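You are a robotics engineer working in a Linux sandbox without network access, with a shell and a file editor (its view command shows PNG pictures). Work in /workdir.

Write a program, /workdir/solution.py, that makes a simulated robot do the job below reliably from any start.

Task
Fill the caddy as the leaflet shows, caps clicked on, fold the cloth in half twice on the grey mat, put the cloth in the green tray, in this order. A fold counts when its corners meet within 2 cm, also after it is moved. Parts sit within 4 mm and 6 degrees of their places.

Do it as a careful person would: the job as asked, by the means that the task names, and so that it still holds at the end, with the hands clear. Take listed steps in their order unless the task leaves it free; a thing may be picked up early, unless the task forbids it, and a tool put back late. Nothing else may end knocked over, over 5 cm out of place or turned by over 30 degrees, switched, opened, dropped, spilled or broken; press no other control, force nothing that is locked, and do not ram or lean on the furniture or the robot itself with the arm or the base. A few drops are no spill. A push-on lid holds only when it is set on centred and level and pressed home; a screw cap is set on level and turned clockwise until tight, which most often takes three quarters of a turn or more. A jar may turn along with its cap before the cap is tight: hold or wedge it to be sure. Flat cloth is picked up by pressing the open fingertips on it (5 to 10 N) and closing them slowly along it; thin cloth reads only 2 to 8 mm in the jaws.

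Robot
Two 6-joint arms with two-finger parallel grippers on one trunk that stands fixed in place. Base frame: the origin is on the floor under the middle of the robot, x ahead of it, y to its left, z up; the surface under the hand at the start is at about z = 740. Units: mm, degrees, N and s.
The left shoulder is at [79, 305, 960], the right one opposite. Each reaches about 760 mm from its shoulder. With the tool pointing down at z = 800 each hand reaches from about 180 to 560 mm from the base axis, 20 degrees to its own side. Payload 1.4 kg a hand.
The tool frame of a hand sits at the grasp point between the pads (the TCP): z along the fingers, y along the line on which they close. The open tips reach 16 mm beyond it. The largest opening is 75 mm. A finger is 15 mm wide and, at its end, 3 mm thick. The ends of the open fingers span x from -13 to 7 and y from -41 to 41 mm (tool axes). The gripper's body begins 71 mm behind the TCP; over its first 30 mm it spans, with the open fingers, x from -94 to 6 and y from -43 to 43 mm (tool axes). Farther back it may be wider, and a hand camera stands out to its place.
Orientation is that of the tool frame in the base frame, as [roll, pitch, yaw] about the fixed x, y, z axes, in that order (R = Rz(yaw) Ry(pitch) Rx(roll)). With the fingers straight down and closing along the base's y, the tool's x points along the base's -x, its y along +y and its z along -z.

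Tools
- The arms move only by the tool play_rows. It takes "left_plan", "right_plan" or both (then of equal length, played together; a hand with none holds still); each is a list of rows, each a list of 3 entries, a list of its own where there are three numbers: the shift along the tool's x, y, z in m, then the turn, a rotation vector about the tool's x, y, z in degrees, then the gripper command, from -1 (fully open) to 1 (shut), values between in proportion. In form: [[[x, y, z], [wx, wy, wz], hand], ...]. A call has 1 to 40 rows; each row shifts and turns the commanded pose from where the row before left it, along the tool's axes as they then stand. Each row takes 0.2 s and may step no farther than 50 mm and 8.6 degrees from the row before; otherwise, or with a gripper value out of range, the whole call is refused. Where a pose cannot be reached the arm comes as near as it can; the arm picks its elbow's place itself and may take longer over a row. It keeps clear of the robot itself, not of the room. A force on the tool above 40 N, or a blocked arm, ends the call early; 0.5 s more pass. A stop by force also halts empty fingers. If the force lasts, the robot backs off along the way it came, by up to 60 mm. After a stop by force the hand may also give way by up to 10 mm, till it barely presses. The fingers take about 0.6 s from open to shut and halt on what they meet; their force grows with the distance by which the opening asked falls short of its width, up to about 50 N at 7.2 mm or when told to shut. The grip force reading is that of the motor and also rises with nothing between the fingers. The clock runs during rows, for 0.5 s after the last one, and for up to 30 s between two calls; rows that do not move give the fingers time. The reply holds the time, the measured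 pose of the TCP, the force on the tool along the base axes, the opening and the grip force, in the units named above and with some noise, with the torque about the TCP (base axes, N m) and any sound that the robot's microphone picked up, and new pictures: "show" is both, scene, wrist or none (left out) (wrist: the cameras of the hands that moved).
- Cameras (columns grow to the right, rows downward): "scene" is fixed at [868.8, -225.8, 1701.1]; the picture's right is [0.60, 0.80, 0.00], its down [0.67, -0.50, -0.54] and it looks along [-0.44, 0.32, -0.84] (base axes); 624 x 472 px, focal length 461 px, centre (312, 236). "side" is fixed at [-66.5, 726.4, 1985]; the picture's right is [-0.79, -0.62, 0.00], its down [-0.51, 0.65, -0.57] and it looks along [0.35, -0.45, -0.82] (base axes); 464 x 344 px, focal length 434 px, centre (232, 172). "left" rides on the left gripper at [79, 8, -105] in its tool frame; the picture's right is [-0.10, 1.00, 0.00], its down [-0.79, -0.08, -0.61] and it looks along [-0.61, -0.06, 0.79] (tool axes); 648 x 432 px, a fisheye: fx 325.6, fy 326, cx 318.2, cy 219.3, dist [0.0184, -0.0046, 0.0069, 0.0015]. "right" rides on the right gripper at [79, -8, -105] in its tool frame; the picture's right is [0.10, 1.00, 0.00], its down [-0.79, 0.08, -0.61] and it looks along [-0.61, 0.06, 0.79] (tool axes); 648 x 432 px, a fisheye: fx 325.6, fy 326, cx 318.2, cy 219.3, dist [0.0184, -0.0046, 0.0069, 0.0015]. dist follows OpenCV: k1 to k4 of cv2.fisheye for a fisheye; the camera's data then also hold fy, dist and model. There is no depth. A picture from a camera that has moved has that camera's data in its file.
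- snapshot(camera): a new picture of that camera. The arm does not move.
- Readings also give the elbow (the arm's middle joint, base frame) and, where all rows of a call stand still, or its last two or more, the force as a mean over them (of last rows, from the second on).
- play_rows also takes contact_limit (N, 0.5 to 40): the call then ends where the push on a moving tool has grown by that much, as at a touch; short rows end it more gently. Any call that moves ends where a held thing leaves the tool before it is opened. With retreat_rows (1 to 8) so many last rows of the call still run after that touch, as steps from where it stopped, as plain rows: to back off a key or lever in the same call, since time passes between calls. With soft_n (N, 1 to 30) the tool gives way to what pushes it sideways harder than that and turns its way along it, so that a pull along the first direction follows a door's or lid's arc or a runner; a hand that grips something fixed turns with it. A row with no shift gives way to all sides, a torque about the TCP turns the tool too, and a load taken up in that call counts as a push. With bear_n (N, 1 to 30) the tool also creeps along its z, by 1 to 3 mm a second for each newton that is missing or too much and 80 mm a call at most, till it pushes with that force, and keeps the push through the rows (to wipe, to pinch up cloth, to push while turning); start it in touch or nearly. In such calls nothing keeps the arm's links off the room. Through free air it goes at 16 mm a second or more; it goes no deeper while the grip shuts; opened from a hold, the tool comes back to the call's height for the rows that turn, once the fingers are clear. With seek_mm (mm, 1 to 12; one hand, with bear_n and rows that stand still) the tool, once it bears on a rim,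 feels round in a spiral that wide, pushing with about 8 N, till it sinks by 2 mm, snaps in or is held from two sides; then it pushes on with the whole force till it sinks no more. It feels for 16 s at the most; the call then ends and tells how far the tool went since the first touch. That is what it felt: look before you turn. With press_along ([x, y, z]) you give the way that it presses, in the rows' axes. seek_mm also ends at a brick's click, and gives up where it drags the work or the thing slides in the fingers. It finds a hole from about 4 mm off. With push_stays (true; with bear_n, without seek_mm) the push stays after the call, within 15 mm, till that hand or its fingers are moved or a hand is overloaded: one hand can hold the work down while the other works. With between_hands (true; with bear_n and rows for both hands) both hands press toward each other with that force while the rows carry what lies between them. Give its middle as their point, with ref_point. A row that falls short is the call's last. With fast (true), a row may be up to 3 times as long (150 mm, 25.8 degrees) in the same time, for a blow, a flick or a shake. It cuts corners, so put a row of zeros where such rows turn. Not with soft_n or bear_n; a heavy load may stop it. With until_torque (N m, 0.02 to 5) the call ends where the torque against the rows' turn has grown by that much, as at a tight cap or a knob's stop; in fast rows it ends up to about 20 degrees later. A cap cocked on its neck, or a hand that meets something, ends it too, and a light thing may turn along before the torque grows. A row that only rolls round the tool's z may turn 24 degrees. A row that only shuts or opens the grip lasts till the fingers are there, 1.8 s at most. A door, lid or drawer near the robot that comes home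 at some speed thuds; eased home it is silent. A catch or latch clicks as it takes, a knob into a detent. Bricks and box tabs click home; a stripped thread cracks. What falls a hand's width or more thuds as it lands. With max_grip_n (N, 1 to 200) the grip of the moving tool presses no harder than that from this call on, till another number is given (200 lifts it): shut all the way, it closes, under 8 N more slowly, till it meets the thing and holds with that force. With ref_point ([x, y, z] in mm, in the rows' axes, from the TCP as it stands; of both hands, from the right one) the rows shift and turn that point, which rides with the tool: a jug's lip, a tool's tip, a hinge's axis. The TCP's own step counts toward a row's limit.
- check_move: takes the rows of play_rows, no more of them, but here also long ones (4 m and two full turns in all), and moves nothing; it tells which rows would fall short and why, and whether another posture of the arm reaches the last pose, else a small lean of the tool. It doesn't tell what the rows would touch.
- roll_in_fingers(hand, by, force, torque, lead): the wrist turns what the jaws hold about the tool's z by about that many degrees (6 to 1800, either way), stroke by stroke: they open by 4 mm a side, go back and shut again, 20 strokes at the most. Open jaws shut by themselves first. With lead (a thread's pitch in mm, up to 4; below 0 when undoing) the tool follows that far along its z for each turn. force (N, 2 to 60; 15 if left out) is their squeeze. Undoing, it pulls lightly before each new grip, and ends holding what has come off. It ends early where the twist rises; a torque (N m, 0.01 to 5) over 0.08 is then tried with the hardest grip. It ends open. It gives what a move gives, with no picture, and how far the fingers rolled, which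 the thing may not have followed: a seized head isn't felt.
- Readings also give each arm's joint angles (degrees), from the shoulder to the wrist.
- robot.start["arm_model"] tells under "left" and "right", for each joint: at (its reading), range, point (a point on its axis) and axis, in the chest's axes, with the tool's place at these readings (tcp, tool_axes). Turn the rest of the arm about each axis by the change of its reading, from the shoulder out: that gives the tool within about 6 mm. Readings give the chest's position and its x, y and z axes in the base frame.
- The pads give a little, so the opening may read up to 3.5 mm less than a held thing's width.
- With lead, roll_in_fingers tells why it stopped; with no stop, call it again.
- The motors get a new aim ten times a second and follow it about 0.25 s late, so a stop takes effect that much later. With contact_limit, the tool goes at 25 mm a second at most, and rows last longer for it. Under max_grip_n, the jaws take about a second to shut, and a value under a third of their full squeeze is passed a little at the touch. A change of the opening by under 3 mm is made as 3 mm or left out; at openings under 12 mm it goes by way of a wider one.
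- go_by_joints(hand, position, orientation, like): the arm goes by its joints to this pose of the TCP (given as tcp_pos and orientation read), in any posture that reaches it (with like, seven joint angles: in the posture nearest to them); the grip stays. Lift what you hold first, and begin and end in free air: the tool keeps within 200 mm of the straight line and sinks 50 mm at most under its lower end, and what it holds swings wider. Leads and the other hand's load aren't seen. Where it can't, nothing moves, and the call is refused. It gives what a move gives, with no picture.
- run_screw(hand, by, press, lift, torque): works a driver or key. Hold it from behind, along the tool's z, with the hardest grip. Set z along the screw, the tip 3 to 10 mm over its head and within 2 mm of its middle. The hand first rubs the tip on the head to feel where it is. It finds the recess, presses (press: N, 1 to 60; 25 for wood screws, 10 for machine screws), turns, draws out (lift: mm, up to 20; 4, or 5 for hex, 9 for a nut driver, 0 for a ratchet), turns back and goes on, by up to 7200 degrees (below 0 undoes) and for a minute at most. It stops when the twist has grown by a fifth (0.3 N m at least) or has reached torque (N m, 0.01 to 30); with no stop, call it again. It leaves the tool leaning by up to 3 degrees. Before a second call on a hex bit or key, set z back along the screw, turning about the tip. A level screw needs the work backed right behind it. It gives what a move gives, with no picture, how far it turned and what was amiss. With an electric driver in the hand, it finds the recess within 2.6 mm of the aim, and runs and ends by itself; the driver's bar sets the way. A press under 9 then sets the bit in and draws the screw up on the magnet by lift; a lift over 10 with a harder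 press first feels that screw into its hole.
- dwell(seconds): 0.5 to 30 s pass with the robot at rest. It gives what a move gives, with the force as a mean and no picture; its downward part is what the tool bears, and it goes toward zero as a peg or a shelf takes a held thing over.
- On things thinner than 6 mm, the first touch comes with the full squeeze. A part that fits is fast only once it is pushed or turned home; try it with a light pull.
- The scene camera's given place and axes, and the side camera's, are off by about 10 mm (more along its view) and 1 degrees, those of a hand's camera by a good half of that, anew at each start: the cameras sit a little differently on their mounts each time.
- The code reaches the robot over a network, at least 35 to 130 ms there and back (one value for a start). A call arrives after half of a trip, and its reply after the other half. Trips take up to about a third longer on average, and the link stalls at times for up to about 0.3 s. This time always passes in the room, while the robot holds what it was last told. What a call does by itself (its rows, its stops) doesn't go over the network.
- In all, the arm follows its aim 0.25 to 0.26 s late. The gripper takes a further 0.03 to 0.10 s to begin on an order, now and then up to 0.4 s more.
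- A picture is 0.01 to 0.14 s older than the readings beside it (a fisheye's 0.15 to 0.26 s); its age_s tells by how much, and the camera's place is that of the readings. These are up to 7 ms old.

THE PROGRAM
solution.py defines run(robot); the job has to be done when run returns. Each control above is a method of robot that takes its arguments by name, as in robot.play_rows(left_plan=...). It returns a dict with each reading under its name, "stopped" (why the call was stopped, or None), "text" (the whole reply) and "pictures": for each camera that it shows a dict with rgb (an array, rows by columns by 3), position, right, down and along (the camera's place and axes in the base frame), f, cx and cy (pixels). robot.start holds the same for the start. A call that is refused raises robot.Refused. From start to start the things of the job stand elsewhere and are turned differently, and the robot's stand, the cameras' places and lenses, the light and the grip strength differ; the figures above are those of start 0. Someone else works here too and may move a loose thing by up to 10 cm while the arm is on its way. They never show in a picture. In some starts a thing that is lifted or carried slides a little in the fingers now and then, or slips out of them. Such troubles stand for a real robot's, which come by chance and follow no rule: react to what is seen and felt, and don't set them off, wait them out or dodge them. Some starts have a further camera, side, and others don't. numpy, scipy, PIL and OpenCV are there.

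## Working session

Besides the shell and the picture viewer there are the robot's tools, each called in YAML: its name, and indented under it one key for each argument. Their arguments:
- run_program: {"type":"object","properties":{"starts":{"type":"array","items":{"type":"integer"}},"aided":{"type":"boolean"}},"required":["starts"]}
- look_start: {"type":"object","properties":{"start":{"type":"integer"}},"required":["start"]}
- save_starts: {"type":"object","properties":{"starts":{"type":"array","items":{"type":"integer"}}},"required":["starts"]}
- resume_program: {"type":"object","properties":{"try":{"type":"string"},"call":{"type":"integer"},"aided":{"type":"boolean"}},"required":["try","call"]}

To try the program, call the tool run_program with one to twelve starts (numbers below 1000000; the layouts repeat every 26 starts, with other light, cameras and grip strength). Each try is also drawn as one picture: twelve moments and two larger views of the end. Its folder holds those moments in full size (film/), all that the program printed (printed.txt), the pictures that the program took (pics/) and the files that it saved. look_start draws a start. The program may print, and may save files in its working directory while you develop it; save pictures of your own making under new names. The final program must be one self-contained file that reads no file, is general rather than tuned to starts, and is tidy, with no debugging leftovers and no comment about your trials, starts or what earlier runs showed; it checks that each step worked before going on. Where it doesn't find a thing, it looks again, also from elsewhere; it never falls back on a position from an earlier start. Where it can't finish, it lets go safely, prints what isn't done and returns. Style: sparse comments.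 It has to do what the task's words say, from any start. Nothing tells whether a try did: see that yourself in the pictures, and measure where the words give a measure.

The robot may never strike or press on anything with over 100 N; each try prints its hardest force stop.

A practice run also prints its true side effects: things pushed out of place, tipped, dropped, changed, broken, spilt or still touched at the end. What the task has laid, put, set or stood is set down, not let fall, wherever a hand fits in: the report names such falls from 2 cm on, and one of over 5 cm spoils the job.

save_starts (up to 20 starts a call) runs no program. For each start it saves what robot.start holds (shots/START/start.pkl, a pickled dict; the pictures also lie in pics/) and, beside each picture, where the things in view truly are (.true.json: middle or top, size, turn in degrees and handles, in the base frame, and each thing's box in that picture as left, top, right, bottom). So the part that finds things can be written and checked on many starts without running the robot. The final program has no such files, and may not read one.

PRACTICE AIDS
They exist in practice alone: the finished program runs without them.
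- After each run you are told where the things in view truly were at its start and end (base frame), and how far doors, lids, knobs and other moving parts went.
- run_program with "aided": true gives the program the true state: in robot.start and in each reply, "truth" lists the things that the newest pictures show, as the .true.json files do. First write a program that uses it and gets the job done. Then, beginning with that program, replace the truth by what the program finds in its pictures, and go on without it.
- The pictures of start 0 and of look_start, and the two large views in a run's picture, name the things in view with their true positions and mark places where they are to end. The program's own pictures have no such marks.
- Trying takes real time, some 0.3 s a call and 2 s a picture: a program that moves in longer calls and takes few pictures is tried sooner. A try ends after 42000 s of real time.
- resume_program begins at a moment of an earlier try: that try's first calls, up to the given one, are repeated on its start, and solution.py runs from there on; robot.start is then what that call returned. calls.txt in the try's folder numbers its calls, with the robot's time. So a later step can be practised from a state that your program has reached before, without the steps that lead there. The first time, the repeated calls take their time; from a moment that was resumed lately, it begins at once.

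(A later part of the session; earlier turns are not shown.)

View /workdir/tmp/a.png

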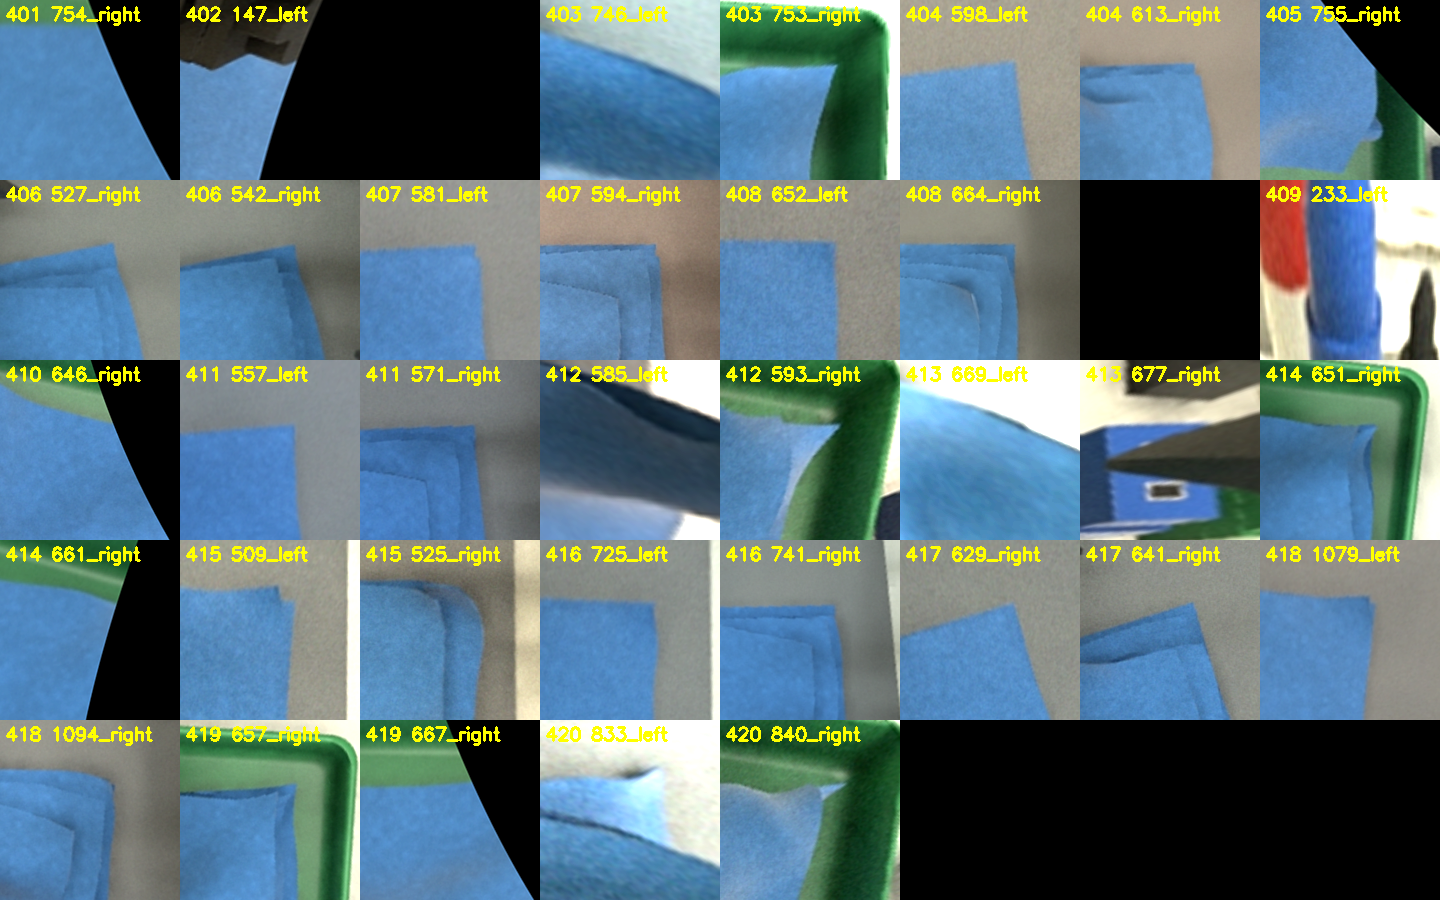

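```bash
cd /workdir && cat > t202.py <<'EOF'
import glob,re,sys,numpy as np
np.set_printoptions(suppress=True,precision=1,linewidth=200)
D=np.load('tmp/D.npy')
def st(n,x): print(n,'mean',x.mean(0),'sd',x.std(0),'min/max',x.min(0),x.max(0))
for nm,m in (('left',D[:,-1]==0),('right',D[:,-1]==1)):
    E=D[m]
    st(nm+' seen',E[:,:2]-E[:,2:4])
    for k in (0,1,2): st(' clip%d'%k,np.minimum(E[:,:2]*[1,-1],k)*[1,-1]-E[:,2:4])
B=[]
for d in sorted(glob.glob('runs/*_start*')):
    if int(d[5:8])<182: continue
    try: L=[re.sub(r' +',' ',l).strip() for l in open(d+'/out.txt',errors='ignore')]
    except: continue
    for a,b in zip(L,L[1:]):
        if a.startswith('lifted') and b.startswith('blue'): B.append((float(b.split()[1]),int(re.search(r'SPREAD (\d+)',a)[1]) if 'SPREAD' in a else 999,d[5:].replace('_start','.')))
print(len(B),[b for b in sorted(B) if b[0]>.05 or b[1]>40])
EOF
python3 t202.py
```

```text
left seen mean [ 1.8 -1.8] sd [1.8 2.1] min/max [-1. -6.] [8. 3.]
 clip0 mean [ 0.6 -0.1] sd [1. 1.] min/max [-3. -1.] [3. 3.]
 clip1 mean [ 1.1 -0.7] sd [1.  1.2] min/max [-2. -2.] [3. 3.]
 clip2 mean [ 1.3 -1.2] sd [1.1 1.6] min/max [-1. -3.] [3. 3.]
right seen mean [ 1.4 -0.2] sd [2.  1.6] min/max [-2. -4.] [9. 2.]
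 clip0 mean [0.6 0.2] sd [1.1 1. ] min/max [-3. -2.] [2. 2.]
 clip1 mean [0.9 0.1] sd [1.3 1.1] min/max [-2. -2.] [3. 2.]
 clip2 mean [ 1.1 -0.1] sd [1.5 1.4] min/max [-2. -3.] [4. 2.]
94 [(0.0, 46, '200.1006'), (0.07, 9, '189.148'), (0.08, 4, '189.143'), (0.11, 8, '191.1006'), (0.15, 20, '191.1041'), (0.21, 22, '212.1036'), (0.96, 87, '190.1015'), (0.98, 92, '200.1006')]
```

```bash
cd /workdir && cat > tmp/e.py <<'EOF'
from ed import *
sub('src/m_cloth.py', """        target = target if seen is None else seen
""", """        if seen is not None:
            # An upper layer may jut out, but the bottom one can only have been drawn inward.
            target = target + sum(min(edge @ (seen - target), 1) * edge for edge in (ahead, across))
""")
sub('src/m_cloth.py', "if arm.opening > HELD and (2.55 > arm.opening > gripped - .4 or self.all_lifted(corner, edges)):", "if arm.opening > HELD and self.all_lifted(corner, edges):")
sub('src/m_cloth.py', "gripped, down, lift = arm.opening, arm.tool(), self.trailing", "down, lift = arm.tool(), self.trailing")
sub('src/m_cloth.py', "rot(2, -12) @ -out, .8)", "rot(2, -12) @ -out)")
sub('src/m_cloth.py', "corner, inward, share=.5):", "corner, inward):")
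sub('src/m_cloth.py', "return blueness(view, spots) > share", "return blueness(view, spots) > .5")
EOF
PYTHONPATH=. python3 tmp/e.py; ls runs/219_start412/pics | grep png | tail -18 | sed 's/.png//' | tr '\n' ' '; python3 t199.py 4 219_start412:590,-490:596,613,616,630; grep -n "  height\|^    c23\|^STOW\|^patted" runs/21[1-6]_start*/out.txt | awk -F: '{f=substr($1,6,14); if(f!=p){h=0;printf "\n%s",f};p=f; if($3~/height/)h=1; if(h){gsub(/ +/," ",$3); printf " ;%s",substr($3,1,75)}}' | grep c23 | cut -c1-560
```

```text
518_right 521_right 525_right 536_right 538_right 552_right 555_right 568_right 571_right 585_left 593_right 596_right 610_right 613_right 616_right 630_right 640_right 642_right 211_start158/o ; height 5 lag 24 -24 [ 1. 3. 4. 22.] ; c23 [-1. -0.] outmost [ 4. -1.] top [-19. -5.] [-26. 10.] ; c23 [-1. -0.] outmost [8. 0.] top [-7. 2.] [-19. 15.] ;STOW 701 c3 204,-362, 24| 0, -5, 4| 5, -6, 3| 0, 24, 21| SPREAD 35 xy 30 to
212_start1012/ ; height 11 lag 30 -28 [ 3. 12. 6. 7.] ; c23 [-5. -2.] outmost [ 1. -2.] top [-26. 9.] [-26. 9.] ; c23 [-4. -2.] outmost [ 7. -3.] top [-18. 4.] [-19. 4.] ; c23 [-4. -2.] outmost [ 7. -3.] top [-15. 1.] [-16. 1.] ;STOW 217 c3 272,-383, 9| -6, 8, 2| -1, -4, 8| -10, 15, 5| SPREAD 21 xy 21 t
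212_start1015/ ; height 11 lag 23 -17 [ 9. 6. 19. 7.] ; c23 [-5. 2.] outmost [0. 0.] top [-18. 16.] [-18. 16.] ; c23 [-5. 6.] outmost [ 6. -2.] top [-9. 11.] [-8. 12.] ;STOW 312 c3 277,-330, 7| -5, -12, 5| 1, 9, 0| -8, 10, 3| SPREAD 22 xy 22 to
212_start1036/ ; height 24 lag 38 -38 [ 1. 9. 22. 13.] ;patted 274 c3 183,-392, 11| 16, -10, 18| 7, 1, 5| 18, 8, 8| SPREAD 26 xy 20 ; height 18 lag 20 -17 [ 1. 6. 19. 9.] ; c23 [-3. 4.] outmost [21. 3.] top [ 6. 15.] [ 8. 18.] ; c23 [-3. 4.] outmost [16. -4.] top [-33. -21.] [ 1. 12.] ; c23 [-3. 4.] outmost [24. 10.] top [-21. -7.] [ 1. 31.] ; c23 [-3. 4.] outmost [22. 13.] top [-13. 21.] [-2. 33.] ; c23 [-3. 4.] outmost [18. -1.] top [ 1. 15.] [ 1. 19.] ;STOW 357 c3 212,-388, 17| 11, -10, 23| 4, 2, 9| 12, 14, 14| SPREAD 27 xy 24
212_start1038/ ; height 10 lag 14 -14 [ 1. 11. 6. 7.] ; c23 [-2. -2.] outmost [6. 1.] top [-8. -0.] [-7. -1.] ;STOW 306 c3 282,-382, 10| -11, 4, 7| 4, -3, 10| -6, 6, 7| SPREAD 16 xy 16 t
212_start1041/ ; height 16 lag 25 -24 [ 3. 1. 24. 8.] ; c23 [-2. 9.] outmost [-1. 2.] top [-30. 20.] [-208. 136.] ; c23 [-3. 8.] outmost [ 7. -4.] top [-35. 31.] [-207. 125.] ; c23 [-3. 6.] outmost [ 9. -9.] top [ -4. -19.] [-207. 125.] ; c23 [-3. -1.] outmost [ 10. -11.] top [ -3. -19.] [-207. 118.] ; c23 [ -3. -13.] outmost [ 14. -17.] top [ 4. -23.] [-207. 105.] ;STOW 351 c3 135,-144, 4| -5, -13, 13| -1, -16, 1| -138, 196, 1| SPREAD 253 
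214_start1030/ ; height 24 lag 13 -12 [13. 21. 26. 21.] ;patted 212 c3 252,-372, 15| 12, 7, 4| 11, 6, 3| 9, 18, 3| SPREAD 20 xy 20 t ; height 14 lag 13 -13 [10. 13. 14. 13.] ; c23 [-3. 12.] outmost [ 5. 15.] top [-7. 19.] [-6. 19.] ; c23 [-2. 9.] outmost [ 8. 11.] top [-2. 14.] [-5. 16.] ;STOW 251 c3 317,-350, 18| 8, 8, 7| 8, 8, 5| 6, 16, 3| SPREAD 17 xy 17 top 3
214_start1036/ ; height 16 lag 17 -15 [ 1. 4. 5. 10.] ; c23 [ 1. -3.] outmost [18. 10.] top [-10. -10.] [10. 18.] ; c23 [ 1. -3.] outmost [20. 9.] top [5. 4.] [ 9. 20.] ; c23 [ 1. -3.] outmost [17. 9.] top [2. 4.] [ 6. 19.] ; c23 [ 1. -3.] outmost [16. 16.] top [ 7. 14.] [ 6. 18.] ; c23 [ 1. -3.] outmost [14. 4.] top [6. 8.] [6. 9.] ;STOW 242 c3 216,-389, 17| 14, -3, 2| -2, -8, 5| 11, 4, 14| SPREAD 19 xy 17 
214_start1038/ ; height 13 lag 28 -23 [10. 11. 22. 16.] ; c23 [-6. -2.] outmost [ 2. -3.] top [-20. 13.] [-20. 12.] ; c23 [-7. -2.] outmost [ 4. -5.] top [-6. -2.] [-6. -1.] ;STOW 291 c3 316,-375, 8| -4, -1, 3| -1, -6, 1| -5, 4, 4| SPREAD 12 xy 11 to
215_start1067/ ; height 7 lag 28 -23 [ 1. 3. 10. 3.] ; c23 [-4. -1.] outmost [ 3. -6.] top [-20. 11.] [-18. 12.] ; c23 [-4. -1.] outmost [ 7. -9.] top [-10. 7.] [-7. 8.] ; c23 [-4. -1.] outmost [ 8. -10.] top [-9. 6.] [-8. 7.] ;STOW 338 c3 283,-320, 7| 0, -7, 2| 1, -5, 1| -5, 16, 4| SPREAD 23 xy 23 top
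216_start180/o ; height 7 lag 15 -13 [ 1. 3. 3. 13.] ; c23 [-2. -1.] outmost [ 2. -1.] top [-11. 6.] [-10. 8.] ; c23 [-2. -1.] outmost [ 4. -2.] top [-5. 1.] [-6. 2.] ;STOW 651 c3 307,-366, 9| 0, -1, 3| -0, -4, 2| -4, 7, 6| SPREAD 13 xy 12 top
```

View /workdir/tmp/a.png

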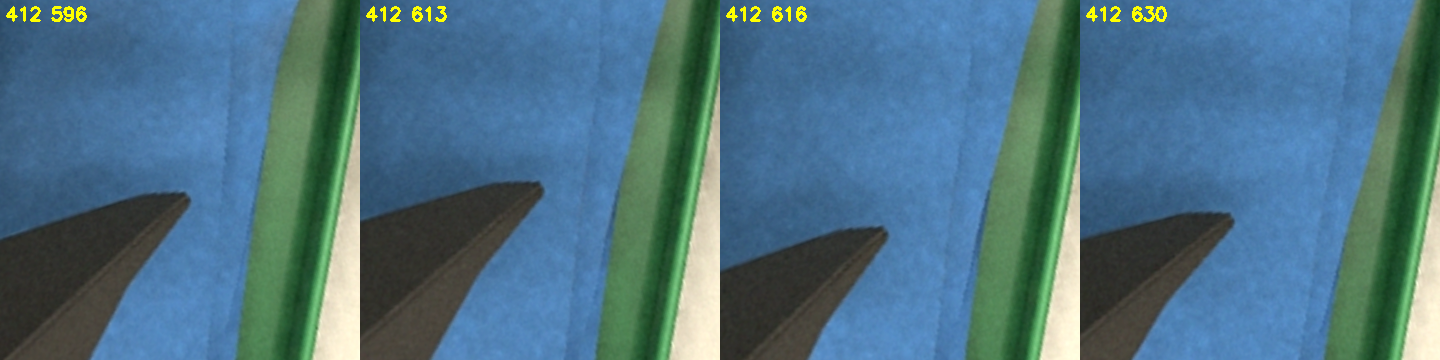

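```bash
cd /workdir && grep -n "An upper layer\|all_lifted(corner" src/m_cloth.py | cut -c1-120; python3 t199.py 4 219_start412:655,-520:596,613,616,630 219_start412:500,-265:552,555,571
```

```text
245:            # An upper layer may jut out, but the bottom one can only have been drawn inward.
362:                    if arm.opening > HELD and self.all_lifted(corner, edges):
```

View /workdir/tmp/a.png

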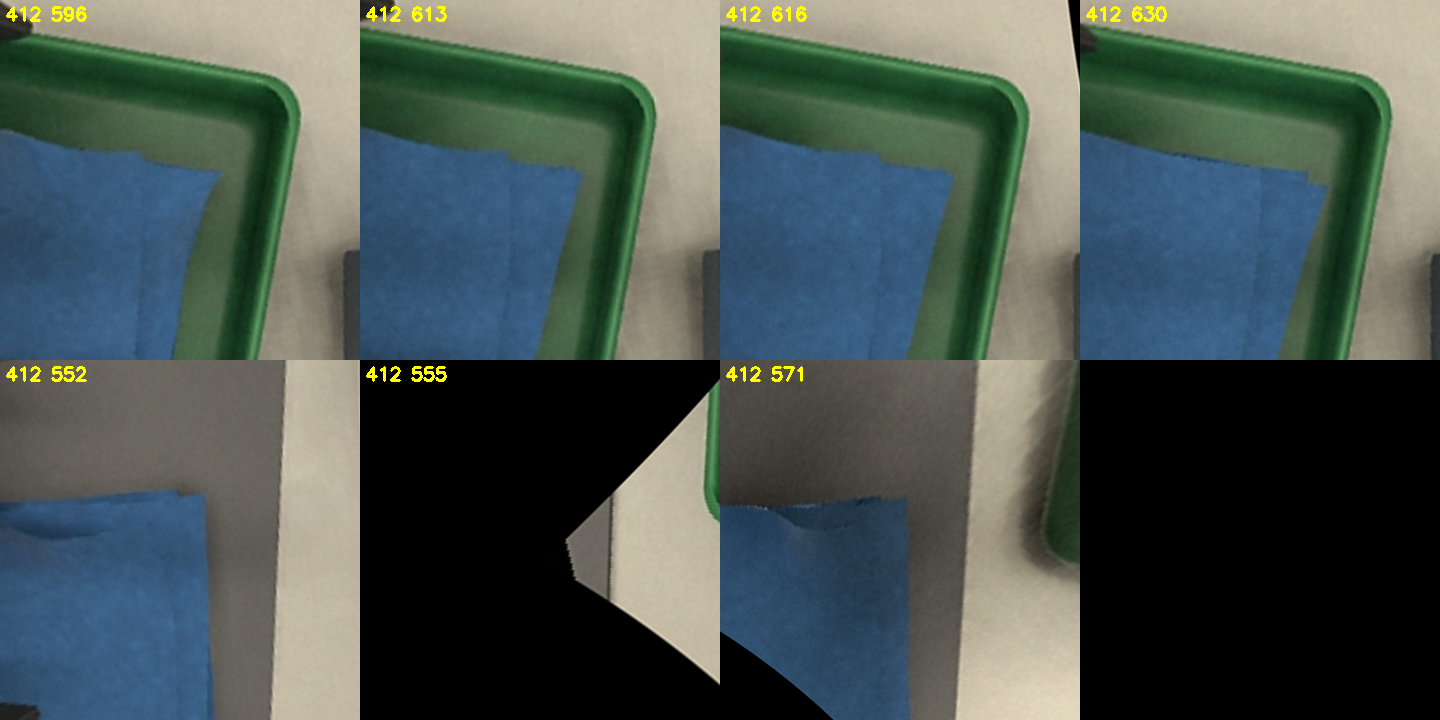

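```bash
cd /workdir && cat > tmp/e.py <<'EOF'
from ed import *
sub('src/m_cloth.py', '''below, ways=np.eye(3)):
        """Slides the top layer till its tip lies so far inside the corner of the layers below.
''', '''below, ways=np.eye(3), widest=np.inf):
        """Slides the top layer till its tip lies so far inside the corner of the layers below, and near enough to the outermost tip.
''')
sub('src/m_cloth.py', '''                if norm(shift) < leeway or not tries_left:
''', '''                if norm(outmost - top) > widest:
                    shift = outmost - top
                if norm(shift) < leeway or not tries_left:
''')
sub('src/m_cloth.py', "K('close3', 7), 3)", "K('close3', 7), 3, widest=18.5)")
sub('src/m_cloth.py', '''        if blueness(self.find(self.tray), self.tray.pose.carry(circle(0, 0, 8, 45))) < .8:
''', '''        view = self.find(self.tray)
        inside, outside = (blueness(view, self.tray_place().carry(spots)) for spots in (circle(0, 0, 8, 45), PAST_RIM))
        log('   in tray %.2f %.2f' % (inside, outside))  # dev
        if inside < .8 or outside > .15:
''')
sub('src/m_cloth.py', '''WALL = Pose([-99.5, 0, 14])
''', '''WALL = Pose([-99.5, 0, 14])
PAST_RIM = np.array([[*spot, 30.] for along in range(-100, 101, 10) for spot in ((-120, along), (along, 120))])
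''')
EOF
PYTHONPATH=. python3 tmp/e.py; grep -n "^TRAY\|^def circle" -A3 src/*.py | cut -c1-200; grep -n "def sees" -A12 src/d_view.py; grep -n "def along\|^along" src/*.py
```

```text
src/d_view.py:132:def circle(x, y, z, radius, n=24):
src/d_view.py-133-    return [x, y, z] + radius * rot(2, np.arange(n) * 360 / n)[..., 0]
src/d_view.py-134-
src/d_view.py-135-
--
src/f_things.py:81:TRAY = Shape(brick(101, 101, 0, 30), [box(97, 102, -102, 102, 0, 30).at(flat(0, 0, 0, yaw)) for yaw in (0, 90, 180, 270)], np.array([[0, 0, 15., 15.]]))
src/f_things.py-82-
src/f_things.py-83-
src/f_things.py-84-class Thing:
61:    def sees(self, points):
62-        return sample(self.clear, self.pixels(points)) > 0
63-
64-    def white(self):
65-        """The colour of the brightest part of the table in view."""
66-        grid = np.stack(np.meshgrid(np.arange(0, self.lens.size[1], 4), np.arange(0, self.lens.size[0], 4)), -1)
67-        spots = self.ground(grid, TABLE)
68-        values = self.rgb[::4, ::4][(self.clear[::4, ::4] > 0) & (norm(spots - self.pose.p) < 900)].astype(np.float32)
69-        if len(values) < 100:
70-            return self.lens.level * self.lens.cast
71-        level = (values / self.lens.cast).min(1)
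72-        return np.median(values[level >= np.percentile(level, 85)], 0)
73-
src/b_shapes.py:86:def along(corners, step, closed=True):
```

```bash
cd /workdir && cat > tmp/e.py <<'EOF'
from ed import *
sub('src/m_cloth.py', "for along in range(-100, 101, 10) for spot in ((-120, along), (along, 120))", "for at in range(-100, 101, 10) for spot in ((-120, at), (at, 120))")
EOF
PYTHONPATH=. python3 tmp/e.py
python3 build.py final && python3 -c "
import solution as s; print(s.PAST_RIM.shape)" && diff dev/final219.txt solution.py; cp solution.py dev/final220.txt
```

```text
(42, 3)
2160a2161
> PAST_RIM = np.array([[*spot, 30.] for at in range(-100, 101, 10) for spot in ((-120, at), (at, 120))])
2383c2384,2386
<         target = target if seen is None else seen
---
>         if seen is not None:
>             # An upper layer may jut out, but the bottom one can only have been drawn inward.
>             target = target + sum(min(edge @ (seen - target), 1) * edge for edge in (ahead, across))
2389,2390c2392,2393
<     def even_up(self, arm, corner, edges, inset, leeway, below, ways=np.eye(3)):
<         """Slides the top layer till its tip lies so far inside the corner of the layers below.
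---
>     def even_up(self, arm, corner, edges, inset, leeway, below, ways=np.eye(3), widest=np.inf):
>         """Slides the top layer till its tip lies so far inside the corner of the layers below, and near enough to the outermost tip.
2406a2410,2411
>                 if norm(outmost - top) > widest:
>                     shift = outmost - top
2412c2417
<     def left_behind(self, view, corner, inward, share=.5):
---
>     def left_behind(self, view, corner, inward):
2415c2420
<         return blueness(view, spots) > share
---
>         return blueness(view, spots) > .5
2470c2475
<             stayed = self.left_behind(view, corner - 3 * out, rot(2, -12) @ -out, .8)
---
>             stayed = self.left_behind(view, corner - 3 * out, rot(2, -12) @ -out)
2488c2493
<                 gripped, down, lift = arm.opening, arm.tool(), self.trailing(level(self.tip(arm)), out, [(0, 20), (6, 45), (20, 70)])
---
>                 down, lift = arm.tool(), self.trailing(level(self.tip(arm)), out, [(0, 20), (6, 45), (20, 70)])
2491c2496
<                     if arm.opening > HELD and (2.55 > arm.opening > gripped - .4 or self.all_lifted(corner, edges)):
---
>                     if arm.opening > HELD and self.all_lifted(corner, edges):
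2532c2537
<             self.even_up(self.right, corner, edges, 2, 7, 3)
---
>             self.even_up(self.right, corner, edges, 2, 7, 3, widest=18.5)
2545c2550,2552
<         if blueness(self.find(self.tray), self.tray.pose.carry(circle(0, 0, 8, 45))) < .8:
---
>         view = self.find(self.tray)
>         inside, outside = (blueness(view, self.tray_place().carry(spots)) for spots in (circle(0, 0, 8, 45), PAST_RIM))
>         if inside < .8 or outside > .15:
```

```bash
cd /workdir && sed -i 's/if int(d\[5:8\])<182: continue/if not 150<int(d[5:8])<182: continue/' t202.py && python3 t202.py | tail -1; grep -h "^stand" -A1 runs/21[68]_start*/out.txt | cut -c1-200 | head -12; ls runs/219_start418/film
```

```text
115 [(0.0, 52, '156.44'), (0.0, 101, '154.44'), (0.06, 27, '164.59'), (0.08, 8, '158.52'), (0.21, 14, '151.22'), (0.23, 5, '164.64'), (0.27, 42, '151.18'), (0.69, 99, '156.70'), (0.74, 14, '151.18'), (0.76, 27, '157.44'), (0.78, 27, '151.23'), (0.85, 29, '151.23'), (1.0, 11, '165.38'), (1.0, 22, '151.23'), (1.0, 29, '165.38'), (1.0, 86, '151.23'), (1.0, 87, '158.58'), (1.0, 91, '164.76'), (1.0, 96, '158.58'), (1.0, 102, '158.58')]
stand ['eraser'] 100 [19.8 31.7 22.9 21.6 21.9 24.5 24.6 23.9 32.7]
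BRING caddy 80
--
stand ['eraser'] 100 [19.8 31.7 22.9 21.6 21.9 24.5 24.6 23.9 32.7]
    refit caddy 0.90 moved [-0.6 -0.5 -0.5] err [0.1 0.1 0.2] tilt 0
--
stand ['eraser'] 100 [31.6 23.6 18.5 22.6 31.1 33.8 23.6]
BRING caddy 80
--
stand ['eraser'] 100 [31.6 23.6 18.5 22.6 31.1 33.8 23.6]
    refit caddy 0.88 moved [ 0.1 -0.2  0.3] err [0.4 0.5 0.7] tilt 0
--
00_0s.png
01_46s.png
02_101s.png
03_182s.png
04_304s.png
05_496s.png
06_760s.png
07_942s.png
08_1172s.png
09_1450s.png
10_1789s.png
11_2145s.png
```

View /workdir/runs/219_start418/film.png

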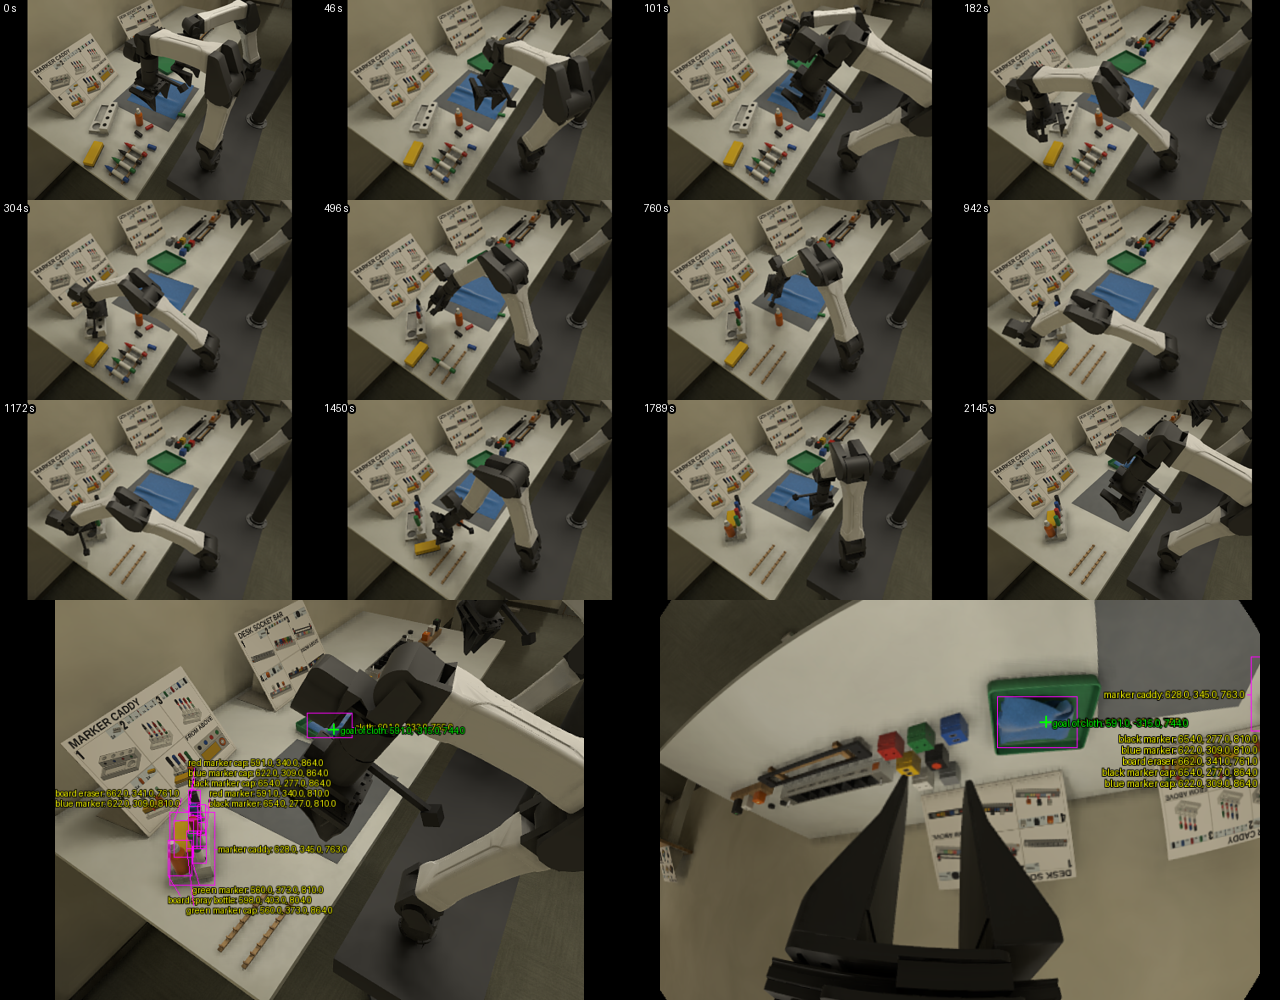

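```bash
cd /workdir && N=$(ls runs/219_start418/pics | grep left.png | sed 's/_.*//' | awk '$1+0>=84 && $1+0<=190' | sort -n | head -36 | awk 'NR%2' | tr '\n' ',' | sed 's/,$//'); sed 's/np.linspace(60,-60,360)/np.linspace(180,-180,240)/; s/(360,360)/(240,240)/' t199.py > t199b.py; python3 t199b.py 6 219_start418:621,293:$N
```

```text
/workdir/t199b.py:12: RuntimeWarning: divide by zero encountered in scalar divide
  ims.append(np.uint8(np.clip(w*(190/np.percentile(w,95)),0,255)));N.append(d[-3:]+' '+n)
/workdir/t199b.py:12: RuntimeWarning: invalid value encountered in multiply
  ims.append(np.uint8(np.clip(w*(190/np.percentile(w,95)),0,255)));N.append(d[-3:]+' '+n)
/workdir/t199b.py:12: RuntimeWarning: invalid value encountered in cast
  ims.append(np.uint8(np.clip(w*(190/np.percentile(w,95)),0,255)));N.append(d[-3:]+' '+n)
```

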